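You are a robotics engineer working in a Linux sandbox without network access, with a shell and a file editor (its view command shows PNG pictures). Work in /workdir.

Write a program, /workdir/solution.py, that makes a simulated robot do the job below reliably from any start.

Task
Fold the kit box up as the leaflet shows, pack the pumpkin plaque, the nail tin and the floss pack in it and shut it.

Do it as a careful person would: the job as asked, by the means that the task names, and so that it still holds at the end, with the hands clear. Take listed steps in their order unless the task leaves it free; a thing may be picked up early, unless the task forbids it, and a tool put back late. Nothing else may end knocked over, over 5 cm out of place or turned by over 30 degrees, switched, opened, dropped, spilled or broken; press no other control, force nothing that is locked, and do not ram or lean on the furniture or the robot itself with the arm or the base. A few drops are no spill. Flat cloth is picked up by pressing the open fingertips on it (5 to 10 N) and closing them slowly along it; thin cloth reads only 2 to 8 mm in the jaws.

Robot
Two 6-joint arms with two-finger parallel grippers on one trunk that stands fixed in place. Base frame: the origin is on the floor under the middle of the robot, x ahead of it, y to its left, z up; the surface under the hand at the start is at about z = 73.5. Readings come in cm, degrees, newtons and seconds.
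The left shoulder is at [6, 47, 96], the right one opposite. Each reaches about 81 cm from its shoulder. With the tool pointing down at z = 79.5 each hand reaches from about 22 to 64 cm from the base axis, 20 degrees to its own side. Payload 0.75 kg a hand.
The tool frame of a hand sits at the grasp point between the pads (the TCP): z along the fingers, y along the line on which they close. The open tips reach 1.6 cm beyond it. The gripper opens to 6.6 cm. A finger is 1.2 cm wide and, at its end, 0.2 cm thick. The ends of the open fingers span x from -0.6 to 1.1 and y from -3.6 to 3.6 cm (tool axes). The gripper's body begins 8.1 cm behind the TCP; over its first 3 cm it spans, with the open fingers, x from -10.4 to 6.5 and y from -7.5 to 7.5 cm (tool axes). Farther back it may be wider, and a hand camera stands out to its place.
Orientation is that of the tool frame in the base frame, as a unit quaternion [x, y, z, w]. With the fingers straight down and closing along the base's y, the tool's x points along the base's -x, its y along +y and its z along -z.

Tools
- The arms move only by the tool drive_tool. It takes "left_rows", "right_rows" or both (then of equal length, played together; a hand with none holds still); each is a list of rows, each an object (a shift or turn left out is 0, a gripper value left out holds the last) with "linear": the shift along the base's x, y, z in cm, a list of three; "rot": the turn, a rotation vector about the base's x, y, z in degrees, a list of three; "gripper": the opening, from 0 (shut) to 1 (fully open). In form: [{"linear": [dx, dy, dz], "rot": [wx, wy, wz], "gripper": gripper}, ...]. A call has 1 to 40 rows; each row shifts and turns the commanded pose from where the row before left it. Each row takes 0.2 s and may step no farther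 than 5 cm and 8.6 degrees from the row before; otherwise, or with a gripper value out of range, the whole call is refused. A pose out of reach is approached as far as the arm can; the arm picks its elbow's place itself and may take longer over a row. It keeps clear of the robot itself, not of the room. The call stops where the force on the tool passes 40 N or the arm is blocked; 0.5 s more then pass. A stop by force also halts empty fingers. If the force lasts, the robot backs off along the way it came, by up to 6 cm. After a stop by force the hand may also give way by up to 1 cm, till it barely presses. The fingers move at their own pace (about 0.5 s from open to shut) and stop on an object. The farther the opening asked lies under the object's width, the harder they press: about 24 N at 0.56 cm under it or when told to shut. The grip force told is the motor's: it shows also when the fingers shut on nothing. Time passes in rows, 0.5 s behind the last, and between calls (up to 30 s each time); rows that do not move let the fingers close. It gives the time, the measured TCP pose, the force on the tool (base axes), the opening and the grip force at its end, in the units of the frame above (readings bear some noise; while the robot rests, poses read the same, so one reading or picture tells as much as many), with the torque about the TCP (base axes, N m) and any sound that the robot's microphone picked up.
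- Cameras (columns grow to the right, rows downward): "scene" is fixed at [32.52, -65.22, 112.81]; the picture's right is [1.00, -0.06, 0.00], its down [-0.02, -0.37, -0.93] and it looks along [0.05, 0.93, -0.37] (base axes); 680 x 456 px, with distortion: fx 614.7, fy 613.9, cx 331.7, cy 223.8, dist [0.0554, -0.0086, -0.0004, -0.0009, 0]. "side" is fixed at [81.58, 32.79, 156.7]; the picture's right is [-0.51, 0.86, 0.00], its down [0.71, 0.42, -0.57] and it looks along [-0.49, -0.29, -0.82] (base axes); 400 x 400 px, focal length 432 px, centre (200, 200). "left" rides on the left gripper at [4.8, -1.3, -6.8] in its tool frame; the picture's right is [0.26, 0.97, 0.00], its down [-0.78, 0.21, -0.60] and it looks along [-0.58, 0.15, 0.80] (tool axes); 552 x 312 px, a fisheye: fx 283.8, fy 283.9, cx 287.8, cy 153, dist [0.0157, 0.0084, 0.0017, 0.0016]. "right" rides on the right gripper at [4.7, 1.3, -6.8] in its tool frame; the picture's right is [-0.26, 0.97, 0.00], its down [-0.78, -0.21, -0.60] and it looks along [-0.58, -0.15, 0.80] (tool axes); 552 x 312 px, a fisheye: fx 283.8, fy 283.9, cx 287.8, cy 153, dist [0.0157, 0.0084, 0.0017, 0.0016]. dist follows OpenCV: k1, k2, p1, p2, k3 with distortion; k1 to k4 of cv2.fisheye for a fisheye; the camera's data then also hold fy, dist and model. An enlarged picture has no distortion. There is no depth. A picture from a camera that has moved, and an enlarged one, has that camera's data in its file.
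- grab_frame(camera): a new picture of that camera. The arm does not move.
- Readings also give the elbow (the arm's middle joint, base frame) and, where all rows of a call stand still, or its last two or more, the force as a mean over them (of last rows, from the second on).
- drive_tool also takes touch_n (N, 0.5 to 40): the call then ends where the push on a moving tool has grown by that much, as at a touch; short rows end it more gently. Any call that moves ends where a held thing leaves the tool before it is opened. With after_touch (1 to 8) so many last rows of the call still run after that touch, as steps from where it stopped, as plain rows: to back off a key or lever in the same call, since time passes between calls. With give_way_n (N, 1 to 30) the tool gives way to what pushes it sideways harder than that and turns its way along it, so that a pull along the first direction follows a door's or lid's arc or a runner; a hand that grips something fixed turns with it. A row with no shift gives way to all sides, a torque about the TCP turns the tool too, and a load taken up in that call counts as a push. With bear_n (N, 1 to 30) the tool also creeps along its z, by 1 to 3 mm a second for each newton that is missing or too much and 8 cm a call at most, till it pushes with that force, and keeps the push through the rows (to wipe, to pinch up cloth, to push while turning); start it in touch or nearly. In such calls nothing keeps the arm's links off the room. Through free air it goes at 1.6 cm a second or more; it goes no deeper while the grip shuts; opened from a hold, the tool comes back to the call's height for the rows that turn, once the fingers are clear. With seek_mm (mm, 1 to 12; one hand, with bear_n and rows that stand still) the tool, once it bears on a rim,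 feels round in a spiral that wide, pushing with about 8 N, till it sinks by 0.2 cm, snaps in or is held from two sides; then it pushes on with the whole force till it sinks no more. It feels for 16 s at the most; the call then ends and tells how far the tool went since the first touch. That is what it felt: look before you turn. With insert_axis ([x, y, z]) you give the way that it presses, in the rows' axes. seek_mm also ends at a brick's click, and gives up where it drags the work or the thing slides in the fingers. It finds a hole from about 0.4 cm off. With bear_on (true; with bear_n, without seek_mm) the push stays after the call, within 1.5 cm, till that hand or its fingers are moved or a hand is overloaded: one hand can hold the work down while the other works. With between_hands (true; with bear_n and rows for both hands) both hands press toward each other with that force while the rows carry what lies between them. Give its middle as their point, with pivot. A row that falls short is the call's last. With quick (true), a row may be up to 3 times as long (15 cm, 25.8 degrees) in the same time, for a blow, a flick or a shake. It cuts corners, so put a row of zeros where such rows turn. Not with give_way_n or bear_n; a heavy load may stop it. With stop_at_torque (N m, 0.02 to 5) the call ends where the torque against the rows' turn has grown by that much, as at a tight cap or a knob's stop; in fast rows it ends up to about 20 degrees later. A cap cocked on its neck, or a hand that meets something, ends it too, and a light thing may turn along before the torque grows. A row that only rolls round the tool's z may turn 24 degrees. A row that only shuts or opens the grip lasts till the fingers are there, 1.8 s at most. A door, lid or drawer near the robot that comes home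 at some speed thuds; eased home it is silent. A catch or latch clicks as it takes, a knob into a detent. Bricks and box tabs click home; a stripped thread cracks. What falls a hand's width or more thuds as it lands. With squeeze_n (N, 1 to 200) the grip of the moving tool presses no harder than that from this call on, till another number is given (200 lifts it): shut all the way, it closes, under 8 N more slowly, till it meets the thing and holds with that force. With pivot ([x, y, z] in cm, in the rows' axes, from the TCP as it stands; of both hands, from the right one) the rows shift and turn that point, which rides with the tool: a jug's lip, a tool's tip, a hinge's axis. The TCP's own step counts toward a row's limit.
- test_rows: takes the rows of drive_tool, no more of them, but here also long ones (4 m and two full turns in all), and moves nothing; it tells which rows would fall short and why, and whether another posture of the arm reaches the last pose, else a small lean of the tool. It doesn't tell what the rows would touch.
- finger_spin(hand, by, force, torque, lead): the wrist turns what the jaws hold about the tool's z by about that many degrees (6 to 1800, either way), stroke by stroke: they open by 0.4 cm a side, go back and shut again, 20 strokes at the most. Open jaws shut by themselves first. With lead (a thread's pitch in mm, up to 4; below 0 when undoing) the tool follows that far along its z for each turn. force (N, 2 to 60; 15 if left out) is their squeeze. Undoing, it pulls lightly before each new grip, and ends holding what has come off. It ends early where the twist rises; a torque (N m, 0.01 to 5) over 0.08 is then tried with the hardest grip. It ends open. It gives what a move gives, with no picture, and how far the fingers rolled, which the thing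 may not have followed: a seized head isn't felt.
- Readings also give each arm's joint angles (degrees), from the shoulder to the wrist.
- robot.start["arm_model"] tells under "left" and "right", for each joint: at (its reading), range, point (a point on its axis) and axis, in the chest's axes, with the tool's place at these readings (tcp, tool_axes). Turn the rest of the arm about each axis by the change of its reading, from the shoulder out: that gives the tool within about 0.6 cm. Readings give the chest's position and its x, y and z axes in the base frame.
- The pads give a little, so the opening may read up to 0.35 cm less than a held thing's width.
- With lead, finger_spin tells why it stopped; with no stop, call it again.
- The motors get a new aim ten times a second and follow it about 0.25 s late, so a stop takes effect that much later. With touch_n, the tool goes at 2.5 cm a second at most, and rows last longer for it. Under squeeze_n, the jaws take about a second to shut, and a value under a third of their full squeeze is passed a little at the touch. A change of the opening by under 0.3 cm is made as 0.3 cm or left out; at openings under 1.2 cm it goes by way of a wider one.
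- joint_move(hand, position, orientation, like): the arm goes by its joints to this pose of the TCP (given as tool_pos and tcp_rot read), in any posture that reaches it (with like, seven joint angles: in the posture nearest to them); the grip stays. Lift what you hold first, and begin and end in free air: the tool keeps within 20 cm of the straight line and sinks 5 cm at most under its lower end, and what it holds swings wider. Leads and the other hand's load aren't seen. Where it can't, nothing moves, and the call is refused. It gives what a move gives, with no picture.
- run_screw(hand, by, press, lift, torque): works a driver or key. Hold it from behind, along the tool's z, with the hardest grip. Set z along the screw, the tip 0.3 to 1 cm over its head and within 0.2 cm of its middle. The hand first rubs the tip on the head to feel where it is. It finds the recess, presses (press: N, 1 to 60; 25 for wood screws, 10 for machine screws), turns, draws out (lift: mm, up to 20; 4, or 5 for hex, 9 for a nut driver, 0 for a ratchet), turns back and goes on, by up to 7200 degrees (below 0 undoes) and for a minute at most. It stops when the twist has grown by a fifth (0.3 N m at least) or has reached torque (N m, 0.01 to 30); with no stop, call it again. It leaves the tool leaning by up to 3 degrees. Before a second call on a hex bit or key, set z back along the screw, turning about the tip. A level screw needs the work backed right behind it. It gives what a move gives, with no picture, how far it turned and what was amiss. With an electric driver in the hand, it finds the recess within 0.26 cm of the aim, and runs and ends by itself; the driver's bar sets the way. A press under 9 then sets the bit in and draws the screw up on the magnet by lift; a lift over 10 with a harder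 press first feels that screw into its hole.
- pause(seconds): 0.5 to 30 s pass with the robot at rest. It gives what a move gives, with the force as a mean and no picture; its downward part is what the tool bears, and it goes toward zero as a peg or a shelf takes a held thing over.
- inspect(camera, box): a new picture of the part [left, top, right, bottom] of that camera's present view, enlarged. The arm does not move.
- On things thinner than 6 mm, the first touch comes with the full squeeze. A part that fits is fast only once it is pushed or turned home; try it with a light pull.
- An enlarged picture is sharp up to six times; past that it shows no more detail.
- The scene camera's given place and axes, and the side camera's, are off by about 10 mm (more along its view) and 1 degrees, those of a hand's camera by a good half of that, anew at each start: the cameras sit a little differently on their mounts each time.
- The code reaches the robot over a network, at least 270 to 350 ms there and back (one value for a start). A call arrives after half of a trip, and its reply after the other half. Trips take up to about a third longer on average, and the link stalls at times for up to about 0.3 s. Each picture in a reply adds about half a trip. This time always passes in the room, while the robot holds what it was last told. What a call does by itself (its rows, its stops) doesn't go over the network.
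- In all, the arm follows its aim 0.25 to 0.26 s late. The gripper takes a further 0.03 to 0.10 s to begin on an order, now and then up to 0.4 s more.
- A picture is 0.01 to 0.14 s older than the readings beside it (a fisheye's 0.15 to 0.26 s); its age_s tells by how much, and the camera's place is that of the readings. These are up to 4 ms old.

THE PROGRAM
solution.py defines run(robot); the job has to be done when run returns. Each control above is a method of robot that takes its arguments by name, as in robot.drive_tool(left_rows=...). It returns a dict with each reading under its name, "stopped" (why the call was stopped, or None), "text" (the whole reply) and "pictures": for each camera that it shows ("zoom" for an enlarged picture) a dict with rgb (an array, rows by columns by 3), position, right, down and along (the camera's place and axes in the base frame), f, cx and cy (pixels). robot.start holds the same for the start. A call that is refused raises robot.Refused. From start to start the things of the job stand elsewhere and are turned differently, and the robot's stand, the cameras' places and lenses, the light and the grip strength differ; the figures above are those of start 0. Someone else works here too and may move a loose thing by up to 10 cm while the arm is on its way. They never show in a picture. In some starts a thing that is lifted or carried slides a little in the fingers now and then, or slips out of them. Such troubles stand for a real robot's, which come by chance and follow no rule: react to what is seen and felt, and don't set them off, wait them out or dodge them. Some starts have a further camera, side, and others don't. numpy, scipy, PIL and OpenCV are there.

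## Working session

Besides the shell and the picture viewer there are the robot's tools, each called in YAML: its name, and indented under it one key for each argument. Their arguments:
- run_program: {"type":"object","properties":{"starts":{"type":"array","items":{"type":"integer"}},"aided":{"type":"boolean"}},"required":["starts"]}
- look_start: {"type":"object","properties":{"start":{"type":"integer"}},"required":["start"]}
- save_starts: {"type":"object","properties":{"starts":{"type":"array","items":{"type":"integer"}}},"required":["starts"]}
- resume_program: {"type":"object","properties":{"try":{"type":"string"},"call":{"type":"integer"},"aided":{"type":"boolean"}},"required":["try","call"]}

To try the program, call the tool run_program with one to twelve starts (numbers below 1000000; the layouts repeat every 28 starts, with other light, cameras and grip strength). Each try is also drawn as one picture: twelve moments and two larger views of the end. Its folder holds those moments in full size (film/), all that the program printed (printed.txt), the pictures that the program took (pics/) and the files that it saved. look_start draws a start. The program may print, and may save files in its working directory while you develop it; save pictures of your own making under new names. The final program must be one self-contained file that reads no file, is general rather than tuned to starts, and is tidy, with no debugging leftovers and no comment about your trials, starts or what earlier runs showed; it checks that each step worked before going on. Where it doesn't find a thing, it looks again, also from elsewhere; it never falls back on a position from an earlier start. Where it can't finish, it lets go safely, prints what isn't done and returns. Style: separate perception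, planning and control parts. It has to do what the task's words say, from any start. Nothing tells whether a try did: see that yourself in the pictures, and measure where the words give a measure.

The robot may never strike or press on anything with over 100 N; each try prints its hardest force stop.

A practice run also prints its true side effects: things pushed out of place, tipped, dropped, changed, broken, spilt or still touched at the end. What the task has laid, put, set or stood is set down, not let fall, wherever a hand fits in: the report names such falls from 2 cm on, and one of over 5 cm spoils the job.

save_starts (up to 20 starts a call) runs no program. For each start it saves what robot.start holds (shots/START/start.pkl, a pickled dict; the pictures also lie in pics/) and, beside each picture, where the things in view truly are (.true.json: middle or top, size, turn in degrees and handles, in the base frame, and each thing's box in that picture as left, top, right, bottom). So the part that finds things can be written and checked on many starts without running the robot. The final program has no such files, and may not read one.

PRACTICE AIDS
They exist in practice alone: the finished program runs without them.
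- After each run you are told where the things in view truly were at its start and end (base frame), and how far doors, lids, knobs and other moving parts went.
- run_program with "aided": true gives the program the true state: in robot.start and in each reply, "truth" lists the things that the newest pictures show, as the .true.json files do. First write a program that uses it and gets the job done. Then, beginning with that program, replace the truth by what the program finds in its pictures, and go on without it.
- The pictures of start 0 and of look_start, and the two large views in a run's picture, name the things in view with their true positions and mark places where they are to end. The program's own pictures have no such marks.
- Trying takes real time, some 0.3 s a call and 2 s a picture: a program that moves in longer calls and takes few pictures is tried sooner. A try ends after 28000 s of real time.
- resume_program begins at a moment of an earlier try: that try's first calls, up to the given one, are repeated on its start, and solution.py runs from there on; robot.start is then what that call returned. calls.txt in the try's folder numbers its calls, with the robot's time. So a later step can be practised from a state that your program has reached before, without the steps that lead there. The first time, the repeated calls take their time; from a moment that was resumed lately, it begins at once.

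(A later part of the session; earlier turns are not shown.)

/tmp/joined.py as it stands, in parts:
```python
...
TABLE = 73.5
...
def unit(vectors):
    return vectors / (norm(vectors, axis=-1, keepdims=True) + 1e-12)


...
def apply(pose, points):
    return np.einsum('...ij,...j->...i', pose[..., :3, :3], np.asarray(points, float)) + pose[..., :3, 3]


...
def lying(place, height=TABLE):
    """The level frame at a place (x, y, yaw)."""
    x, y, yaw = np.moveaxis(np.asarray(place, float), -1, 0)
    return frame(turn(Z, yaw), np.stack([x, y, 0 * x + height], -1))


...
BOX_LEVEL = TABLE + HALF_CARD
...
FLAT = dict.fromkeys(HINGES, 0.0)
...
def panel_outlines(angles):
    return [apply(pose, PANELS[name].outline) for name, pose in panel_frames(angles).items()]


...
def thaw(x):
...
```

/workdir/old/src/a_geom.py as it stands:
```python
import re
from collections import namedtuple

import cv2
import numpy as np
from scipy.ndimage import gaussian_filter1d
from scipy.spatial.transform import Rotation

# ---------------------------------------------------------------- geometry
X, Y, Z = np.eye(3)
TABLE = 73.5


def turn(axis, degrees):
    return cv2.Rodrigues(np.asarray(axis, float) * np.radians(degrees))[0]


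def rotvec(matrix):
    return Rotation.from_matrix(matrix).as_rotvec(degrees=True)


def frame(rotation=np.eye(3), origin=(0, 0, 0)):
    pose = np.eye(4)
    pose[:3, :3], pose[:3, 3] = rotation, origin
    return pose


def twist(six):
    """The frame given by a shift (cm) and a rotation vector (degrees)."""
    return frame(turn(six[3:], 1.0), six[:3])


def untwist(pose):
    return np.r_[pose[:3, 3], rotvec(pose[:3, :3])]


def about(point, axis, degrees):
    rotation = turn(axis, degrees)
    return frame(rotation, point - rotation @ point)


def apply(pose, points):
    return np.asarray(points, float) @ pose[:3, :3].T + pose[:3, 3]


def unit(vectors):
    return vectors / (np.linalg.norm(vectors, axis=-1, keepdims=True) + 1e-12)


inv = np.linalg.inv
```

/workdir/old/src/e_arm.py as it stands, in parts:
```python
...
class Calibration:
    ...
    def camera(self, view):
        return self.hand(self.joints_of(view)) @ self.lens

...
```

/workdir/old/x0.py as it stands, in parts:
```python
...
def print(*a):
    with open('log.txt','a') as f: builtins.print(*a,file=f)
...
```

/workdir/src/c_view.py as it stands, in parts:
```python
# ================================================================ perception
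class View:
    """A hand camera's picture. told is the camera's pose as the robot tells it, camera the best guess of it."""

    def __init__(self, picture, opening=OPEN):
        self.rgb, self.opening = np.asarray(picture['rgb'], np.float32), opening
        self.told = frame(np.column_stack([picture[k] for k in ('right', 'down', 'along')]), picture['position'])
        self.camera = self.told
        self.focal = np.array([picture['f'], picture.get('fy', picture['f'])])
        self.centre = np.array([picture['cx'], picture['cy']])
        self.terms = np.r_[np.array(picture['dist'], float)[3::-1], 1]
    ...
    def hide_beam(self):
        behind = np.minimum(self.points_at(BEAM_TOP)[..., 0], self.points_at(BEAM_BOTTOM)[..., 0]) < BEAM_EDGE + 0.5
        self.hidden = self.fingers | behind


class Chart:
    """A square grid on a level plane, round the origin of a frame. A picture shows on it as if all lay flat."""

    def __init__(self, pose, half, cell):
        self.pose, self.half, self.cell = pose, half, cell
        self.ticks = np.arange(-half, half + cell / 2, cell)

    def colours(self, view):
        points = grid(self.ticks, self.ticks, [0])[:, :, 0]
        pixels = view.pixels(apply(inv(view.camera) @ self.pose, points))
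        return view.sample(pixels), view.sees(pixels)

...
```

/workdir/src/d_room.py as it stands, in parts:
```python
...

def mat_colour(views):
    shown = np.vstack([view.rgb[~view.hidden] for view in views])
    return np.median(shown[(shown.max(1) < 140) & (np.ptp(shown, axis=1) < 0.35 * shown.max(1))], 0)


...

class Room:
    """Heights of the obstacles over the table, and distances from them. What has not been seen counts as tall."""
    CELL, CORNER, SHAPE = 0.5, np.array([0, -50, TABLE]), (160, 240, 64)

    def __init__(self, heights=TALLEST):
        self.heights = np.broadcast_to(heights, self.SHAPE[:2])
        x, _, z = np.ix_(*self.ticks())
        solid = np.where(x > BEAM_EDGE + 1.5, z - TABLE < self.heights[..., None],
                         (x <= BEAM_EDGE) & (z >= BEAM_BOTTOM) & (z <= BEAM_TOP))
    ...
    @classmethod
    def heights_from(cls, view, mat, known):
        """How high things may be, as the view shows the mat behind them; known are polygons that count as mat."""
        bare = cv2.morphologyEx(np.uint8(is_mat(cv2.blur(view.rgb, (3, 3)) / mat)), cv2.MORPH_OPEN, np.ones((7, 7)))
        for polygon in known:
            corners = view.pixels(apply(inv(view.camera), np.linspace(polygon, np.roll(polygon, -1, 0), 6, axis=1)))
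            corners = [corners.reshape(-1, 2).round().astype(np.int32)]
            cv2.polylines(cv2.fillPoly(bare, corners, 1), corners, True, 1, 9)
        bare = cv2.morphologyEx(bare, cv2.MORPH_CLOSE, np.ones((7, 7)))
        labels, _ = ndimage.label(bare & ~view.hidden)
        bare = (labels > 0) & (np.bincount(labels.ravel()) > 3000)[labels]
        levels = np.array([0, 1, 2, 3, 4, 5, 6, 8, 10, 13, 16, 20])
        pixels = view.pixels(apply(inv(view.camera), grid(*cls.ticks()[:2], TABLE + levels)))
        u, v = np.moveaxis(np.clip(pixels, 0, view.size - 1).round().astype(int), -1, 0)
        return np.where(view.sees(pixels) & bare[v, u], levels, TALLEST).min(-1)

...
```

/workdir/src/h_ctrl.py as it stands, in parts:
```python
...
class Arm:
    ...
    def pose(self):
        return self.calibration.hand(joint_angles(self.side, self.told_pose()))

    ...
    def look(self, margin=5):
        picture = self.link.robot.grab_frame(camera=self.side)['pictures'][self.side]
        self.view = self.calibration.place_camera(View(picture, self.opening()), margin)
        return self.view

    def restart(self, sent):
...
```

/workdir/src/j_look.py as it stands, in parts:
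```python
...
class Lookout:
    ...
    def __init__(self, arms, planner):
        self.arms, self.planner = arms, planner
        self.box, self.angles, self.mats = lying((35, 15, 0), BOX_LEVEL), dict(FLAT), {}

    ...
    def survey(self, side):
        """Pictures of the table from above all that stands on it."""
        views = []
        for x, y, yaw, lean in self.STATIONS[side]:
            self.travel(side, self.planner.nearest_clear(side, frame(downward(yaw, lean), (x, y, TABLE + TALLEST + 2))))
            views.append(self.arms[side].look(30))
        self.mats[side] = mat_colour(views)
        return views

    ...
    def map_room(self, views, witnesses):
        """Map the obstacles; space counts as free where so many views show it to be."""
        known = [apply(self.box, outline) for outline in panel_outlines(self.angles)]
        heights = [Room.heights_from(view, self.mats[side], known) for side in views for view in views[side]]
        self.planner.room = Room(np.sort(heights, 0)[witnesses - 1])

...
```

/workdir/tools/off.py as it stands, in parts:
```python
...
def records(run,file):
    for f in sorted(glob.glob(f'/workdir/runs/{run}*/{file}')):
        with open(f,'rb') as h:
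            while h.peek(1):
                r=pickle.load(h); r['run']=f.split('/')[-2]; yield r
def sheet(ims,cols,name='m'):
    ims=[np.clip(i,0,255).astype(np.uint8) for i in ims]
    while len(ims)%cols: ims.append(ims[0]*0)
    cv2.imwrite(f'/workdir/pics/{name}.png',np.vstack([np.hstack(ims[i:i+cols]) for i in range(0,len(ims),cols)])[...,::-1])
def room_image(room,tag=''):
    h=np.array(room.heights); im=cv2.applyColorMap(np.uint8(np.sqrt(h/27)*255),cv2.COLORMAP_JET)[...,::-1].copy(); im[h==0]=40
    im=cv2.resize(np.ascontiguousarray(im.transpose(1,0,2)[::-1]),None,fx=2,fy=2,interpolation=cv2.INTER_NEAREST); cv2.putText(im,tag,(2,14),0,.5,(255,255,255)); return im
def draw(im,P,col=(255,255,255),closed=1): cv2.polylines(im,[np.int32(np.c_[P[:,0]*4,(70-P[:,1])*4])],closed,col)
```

```bash
cd /workdir; python3 - <<'EOF'
p='/workdir/src/c_view.py'; s=open(p).read()
s=s.replace('''class View:
''','''MAT_GREY = 90.0


class View:
''')
s=s.replace('''        self.hidden = self.fingers | behind
''','''        self.hidden = self.fingers | behind

    def balance(self):
        """Take the light's colour and strength out, so that the dark mat shows as MAT_GREY."""
        shown = self.rgb[~self.hidden]
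        grey = shown[(shown.max(1) < 140) & (np.ptp(shown, axis=1) < 0.28 * shown.max(1))]
        if len(grey) > 2000:
            self.rgb = self.rgb * (MAT_GREY / np.median(grey, 0))
''')
open(p,'w').write(s)
p='/workdir/src/d_room.py'; s=open(p).read()
a=s.index("def mat_colour"); b=s.index("class Room")
s=s[:a]+'''def is_dark_mat(rgb):
    return (rgb.mean(-1) < 1.35 * MAT_GREY) & (np.ptp(rgb, axis=-1) < 0.2 * rgb.mean(-1))


def is_mat(rgb):
    return is_dark_mat(rgb) | (rgb.mean(-1) > 1.4 * MAT_GREY) & (rgb[..., 1] > 1.06 * rgb[..., ::2].max(-1))


'''+s[b:]
s=s.replace("def heights_from(cls, view, mat, known)","def heights_from(cls, view, known)").replace("(3, 3)) / mat))","(3, 3))))")
open(p,'w').write(s)
p='/workdir/src/h_ctrl.py'; s=open(p).read()
s=s.replace("margin)\n        return self.view","margin)\n        self.view.balance()\n        return self.view")
open(p,'w').write(s)
p='/workdir/src/j_look.py'; s=open(p).read()
s=s.replace("        self.mats[side] = mat_colour(views)\n","").replace("self.mats[side], known","known").replace("self.box, self.angles, self.mats = lying((35, 15, 0), BOX_LEVEL), dict(FLAT), {}","self.box, self.angles = lying((35, 15, 0), BOX_LEVEL), dict(FLAT)")
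open(p,'w').write(s)
EOF
cat >> tools/off.py <<'EOF'
def setups():
    for r in records('08[23]','setup.pkl'):
        r=thaw(r); r['all']=r['views']['left']+r['views']['right']; [v.balance() for v in r['all']]; yield r
EOF
cat > /tmp/t4.py <<'EOF'
L=[]; R=[]
for r in setups():
    t=r['truth']['kit box']; fix=r['box']@inv(lying((*t['centre'][:2],t['yaw']),BOX_LEVEL))
    for name in ('pumpkin plaque','nail tin','floss pack'):
        t=r['truth'][name]; pose=fix@lying((*t['centre'][:2],t['yaw']),TABLE+1.6); c=Chart(pose,4.5,.05)
        vs=[(norm(v.camera[:3,3]-pose[:3,3])/(unit(v.camera[:3,3]-pose[:3,3])[2])**2,i) for i,v in enumerate(r['all']) if c.colours(v)[1].all()]
        im=c.colours(r['all'][min(vs)[1]])[0].transpose(1,0,2)[::-1]*.9 if vs else np.zeros((181,181,3)); im=np.ascontiguousarray(im); L.append(im)
        m=im[70:110,70:110].reshape(-1,3)/.9; print(r['run'][4:],name[:5],len(vs),np.median(m,0).round(),end=' | ')
    print()
    known=[apply(r['box'],o) for o in panel_outlines(FLAT)]; t0=time.time()
    room=Room(np.sort([Room.heights_from(v,known) for v in r['all']],0)[1]); im=room_image(room,r['run'][4:]); [draw(im,o) for o in known]; R.append(im)
print(time.time()-t0)
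sheet([L[3*i+j] for j in range(3) for i in range(6)],6,'items'); sheet([i[:,50:] for i in R],6)
EOF
tools/py /tmp/t4.py
```

```text
start13 pumpk 4 [264. 240. 197.] | start13 nail  3 [160. 186. 184.] | start13 floss 2 [302. 289. 268.] | 
start0 pumpk 5 [252. 255. 215.] | start0 nail  1 [112. 139. 141.] | start0 floss 2 [261. 251. 234.] | 
start10 pumpk 3 [339. 310. 249.] | start10 nail  1 [363. 357. 332.] | start10 floss 4 [327. 300. 264.] | 
start11 pumpk 2 [243. 252. 220.] | start11 nail  3 [123. 153. 152.] | start11 floss 3 [225. 234. 227.] | 
start19 pumpk 3 [270. 290. 251.] | start19 nail  3 [117. 142. 144.] | start19 floss 1 [294. 284. 260.] | 
start6 pumpk 3 [253. 241. 203.] | start6 nail  4 [ 95. 122. 133.] | start6 floss 3 [232. 242. 239.] | 
2.4441978931427
```

View /workdir/pics/m.png

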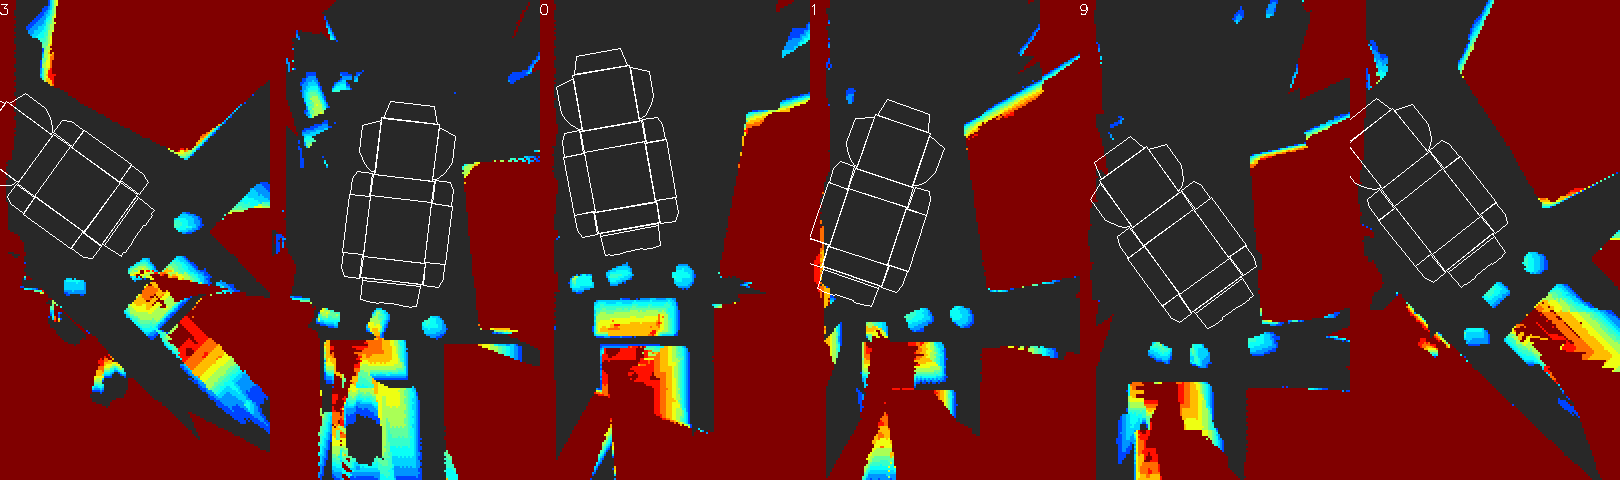

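View /workdir/pics/items.png

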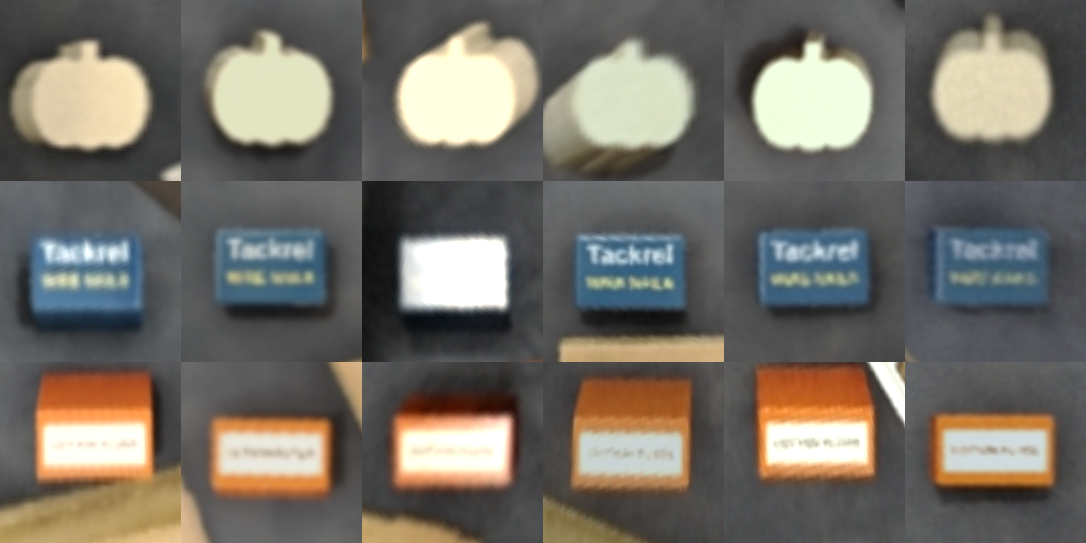

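```bash
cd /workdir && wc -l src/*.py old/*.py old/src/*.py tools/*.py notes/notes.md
```

```text
    86 src/a_geom.py
   107 src/b_model.py
    93 src/b_robot.py
   121 src/c_view.py
   155 src/d_fit.py
    48 src/d_room.py
    88 src/e_calib.py
     5 src/f_strokes.py
    45 src/g_plan.py
   144 src/h_ctrl.py
    72 src/j_look.py
    17 old/an1.py
    20 old/an2.py
    60 old/dev.py
    49 old/e0.py
    21 old/e_old030.py
    38 old/f1.py
    14 old/f2.py
    26 old/f3.py
    13 old/f4.py
    67 old/f5.py
    20 old/f6.py
    15 old/f7.py
    10 old/f8.py
    19 old/f9.py
     8 old/mk.py
    62 old/use_a.py
    52 old/use_b.py
    23 old/use_c.py
    43 old/use_d.py
   101 old/use_e.py
    30 old/use_f.py
    78 old/x0.py
    87 old/x1.py
    99 old/x2.py
    50 old/src/a_geom.py
    86 old/src/b_model.py
    53 old/src/c_view.py
   153 old/src/d_fit.py
   161 old/src/e_arm.py
   164 old/src/g_ctrl.py
    50 old/src/h_crease.py
    67 old/src/k_job.py
    25 tools/cam.py
    55 tools/dev.py
    10 tools/e.py
    34 tools/lay.py
     6 tools/lib.py
    11 tools/mk.py
    10 tools/mont.py
    21 tools/off.py
    24 tools/t_old.py
    14 tools/vw.py
    61 notes/notes.md
  2991 total
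```

```bash
cd /workdir && cat src/a_geom.py src/b_model.py
```

```text
"""Fold the kit box up, pack the pumpkin plaque, the nail tin and the floss pack in it, and shut it.

Lengths are in cm, angles in degrees, forces in N. The parts, in order: geometry, perception, planning,
control, and the job that ties them together.
"""
import copy
import itertools
import re
from collections import namedtuple

import cv2
import numpy as np
from numpy.linalg import inv, norm
from scipy import ndimage
from scipy.spatial.transform import Rotation

# ================================================================ geometry
X, Y, Z = np.eye(3)
TABLE = 73.5


def cos(degrees):
    return np.cos(np.radians(degrees))


def sin(degrees):
    return np.sin(np.radians(degrees))


def heading(y, x):
    return np.degrees(np.arctan2(y, x))


def unit(vectors):
    return vectors / (norm(vectors, axis=-1, keepdims=True) + 1e-12)


def turn(axis, degrees):
    vectors = np.asarray(axis, float) * np.radians(degrees)[..., None]
    return Rotation.from_rotvec(vectors.reshape(-1, 3)).as_matrix().reshape(vectors.shape + (3,))


def rotvec(matrix):
    return Rotation.from_matrix(matrix).as_rotvec(degrees=True)


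def frame(rotation=np.eye(3), origin=(0, 0, 0)):
    pose = np.zeros(np.broadcast_shapes(rotation.shape[:-2], np.shape(origin)[:-1]) + (4, 4))
    pose[..., :3, :3], pose[..., :3, 3], pose[..., 3, 3] = rotation, origin, 1
    return pose


def apply(pose, points):
    return np.einsum('...ij,...j->...i', pose[..., :3, :3], np.asarray(points, float)) + pose[..., :3, 3]


def twist(six):
    """The frame given by a shift and a rotation vector."""
    return frame(turn(six[3:], 1.0), six[:3])


def untwist(pose):
    return np.r_[pose[:3, 3], rotvec(pose[:3, :3])]


def about(point, axis, degrees):
    rotation = turn(axis, degrees)
    return frame(rotation, point - rotation @ point)


def shifted(pose, shift):
    return frame(origin=shift) @ pose


def lying(place, height=TABLE):
    """The level frame at a place (x, y, yaw)."""
    x, y, yaw = np.moveaxis(np.asarray(place, float), -1, 0)
    return frame(turn(Z, yaw), np.stack([x, y, 0 * x + height], -1))


def place_of(pose):
    return np.array([pose[0, 3], pose[1, 3], heading(pose[1, 0], pose[0, 0])])


def grid(*ranges):
    return np.stack(np.meshgrid(*ranges, indexing='ij'), -1).astype(float)


# ---------------------------------------------------------------- the kit box
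# Box frame: origin in the middle of the base, at half the card's thickness; y points to the lid.
HALF_CARD = 0.15
BOX_LEVEL = TABLE + HALF_CARD


class Panel:
    """A stiff piece of the blank; hinge, outward direction and outline are given for the flat blank."""

    def __init__(self, parent, hinge, outward, outline):
        self.parent = parent
        self.hinge, self.outward = np.r_[hinge, 0.0], np.r_[outward, 0.0]
        self.axis = np.cross(self.outward, Z)
        corners = np.array(outline, float)
        self.corners = corners if cv2.contourArea(corners.astype(np.float32), True) > 0 else corners[::-1]
        self.outline = np.c_[self.corners, np.zeros(len(corners))]
        self.depth = np.max((corners - hinge) @ outward)
        self.frame = frame(np.column_stack([-self.outward, np.cross(Z, -self.outward), Z]), self.hinge)

    def holds(self, xy):
        a, b = self.corners, np.roll(self.corners, -1, 0)
        x, y = xy[:, :1], xy[:, 1:2]
        crossing = a[:, 0] + (y - a[:, 1]) * (b[:, 0] - a[:, 0]) / (b[:, 1] - a[:, 1] + 1e-12)
        return (((a[:, 1] > y) != (b[:, 1] > y)) & (x < crossing)).sum(1) % 2 == 1


def mirrored(half):
    return half + [(-x, y) for x, y in half[::-1]]


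def make_panels():
    panels = {
        'base': Panel(None, (0, 0), (1, 0), mirrored([(7.65, -7.65), (7.65, 7.65)])),
        'front': Panel('base', (0, -7.65), (0, -1), mirrored([(7.8, -7.65), (7.8, -12.96)])),
        'top': Panel('front', (0, -12.96), (0, -1), mirrored([(7.35, -12.96), (7.33, -13.64)])),
        'inner': Panel('top', (0, -13.64), (0, -1), mirrored(
            [(7.33, -13.64), (7.08, -18.62), (5.99, -18.62), (5.7, -18.9), (2.7, -18.9), (2.4, -18.62)])),
        'back': Panel('base', (0, 7.65), (0, 1), mirrored([(7.67, 7.65), (7.67, 12.95)])),
        'lid': Panel('back', (0, 12.95), (0, 1), mirrored([(7.28, 12.95), (7.28, 27.2)])),
        'flap': Panel('lid', (0, 27.2), (0, 1), mirrored([(6.72, 27.2), (5.6, 31.62)])),
    }
    panels['inner'].depth = 4.98
    side = [(7.65, -7.35), (12.97, -7.35), (12.97, 7.35), (7.65, 7.35)]
    ear = [(8.0, 7.35), (12.78, 7.35), (12.78, 11.2), (11.8, 13.21), (8.0, 13.21)]
    wing = [(7.28, 13.44), (8.12, 13.62), (8.96, 14.15), (9.93, 15.18), (10.88, 16.62), (11.73, 18.32),
            (11.73, 24.75), (7.28, 26.48)]
    for name, s in (('left', -1), ('right', 1)):
        panels[name + ' side'] = Panel('base', (7.65 * s, 0), (s, 0), np.multiply(side, (s, 1)))
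        panels[name + ' wing'] = Panel('lid', (7.14 * s, 21.5), (s, 0), np.multiply(wing, (s, 1)))
        for end, t in (('front', -1), ('back', 1)):
            panels[f'{name} {end} ear'] = Panel(
                name + ' side', (12.8 * s, 7.35 * t), (0, t), np.multiply(ear, (s, t)))
    return panels


PANELS = make_panels()
HINGES = list(PANELS)[1:]
SIDES, EARS, WINGS = ([name for name in PANELS if name.endswith(kind)] for kind in ('side', 'ear', 'wing'))
SLOTS = [Panel('base', (0, 0), (1, 0), np.multiply([(2.36, -7.23), (6.04, -7.23), (6.04, -6.77), (2.36, -6.77)], (s, 1)))
         for s in (-1, 1)]
FLAT = dict.fromkeys(HINGES, 0.0)


def panel_frames(angles):
    """For each panel, the frame that takes its flat coordinates to the box frame."""
    frames = {'base': np.eye(4)}
    rotations = turn([PANELS[name].axis for name in HINGES], np.array([angles[name] for name in HINGES]))
    for name, rotation in zip(HINGES, rotations):
        panel = PANELS[name]
        frames[name] = frames[panel.parent] @ frame(rotation, panel.hinge - rotation @ panel.hinge)
    return frames


def panel_outlines(angles):
    return [apply(pose, PANELS[name].outline) for name, pose in panel_frames(angles).items()]


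def moved_by(*hinges):
    """Numbers of the panels that turn with these hinges."""
    names = list(hinges)
    for name, panel in PANELS.items():
        if panel.parent in names:
            names.append(name)
    return [list(PANELS).index(name) for name in names]


def make_borders(spacing=0.4):
    """Points along the panels' borders: panel number, flat position, outward normal, and whether it is a cut."""
    parts = []
    for owner, corners in list(enumerate(p.corners for p in PANELS.values())) + [(0, s.corners[::-1]) for s in SLOTS]:
        for a, b in zip(corners, np.roll(corners, -1, 0)):
            count = int(norm(b - a) / spacing)
            xy = a + np.outer((np.arange(count) + 0.5) / max(count, 1), b - a)
            normal = unit(np.array([b[1] - a[1], a[0] - b[0], 0]))
            beyond = xy + 0.12 * normal[:2]
            cut = ~np.any([p.holds(beyond) for p in PANELS.values()], 0) | np.any([s.holds(beyond) for s in SLOTS], 0)
            parts.append((np.full(count, owner), np.c_[xy, np.zeros(count)], np.tile(normal, (count, 1)), cut))
    return [np.concatenate(column) for column in zip(*parts)]


BORDER_OWNER, BORDER_POINT, BORDER_NORMAL, BORDER_CUT = make_borders()


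def border_frames(frames):
    return np.array(list(frames.values()))[BORDER_OWNER]
```

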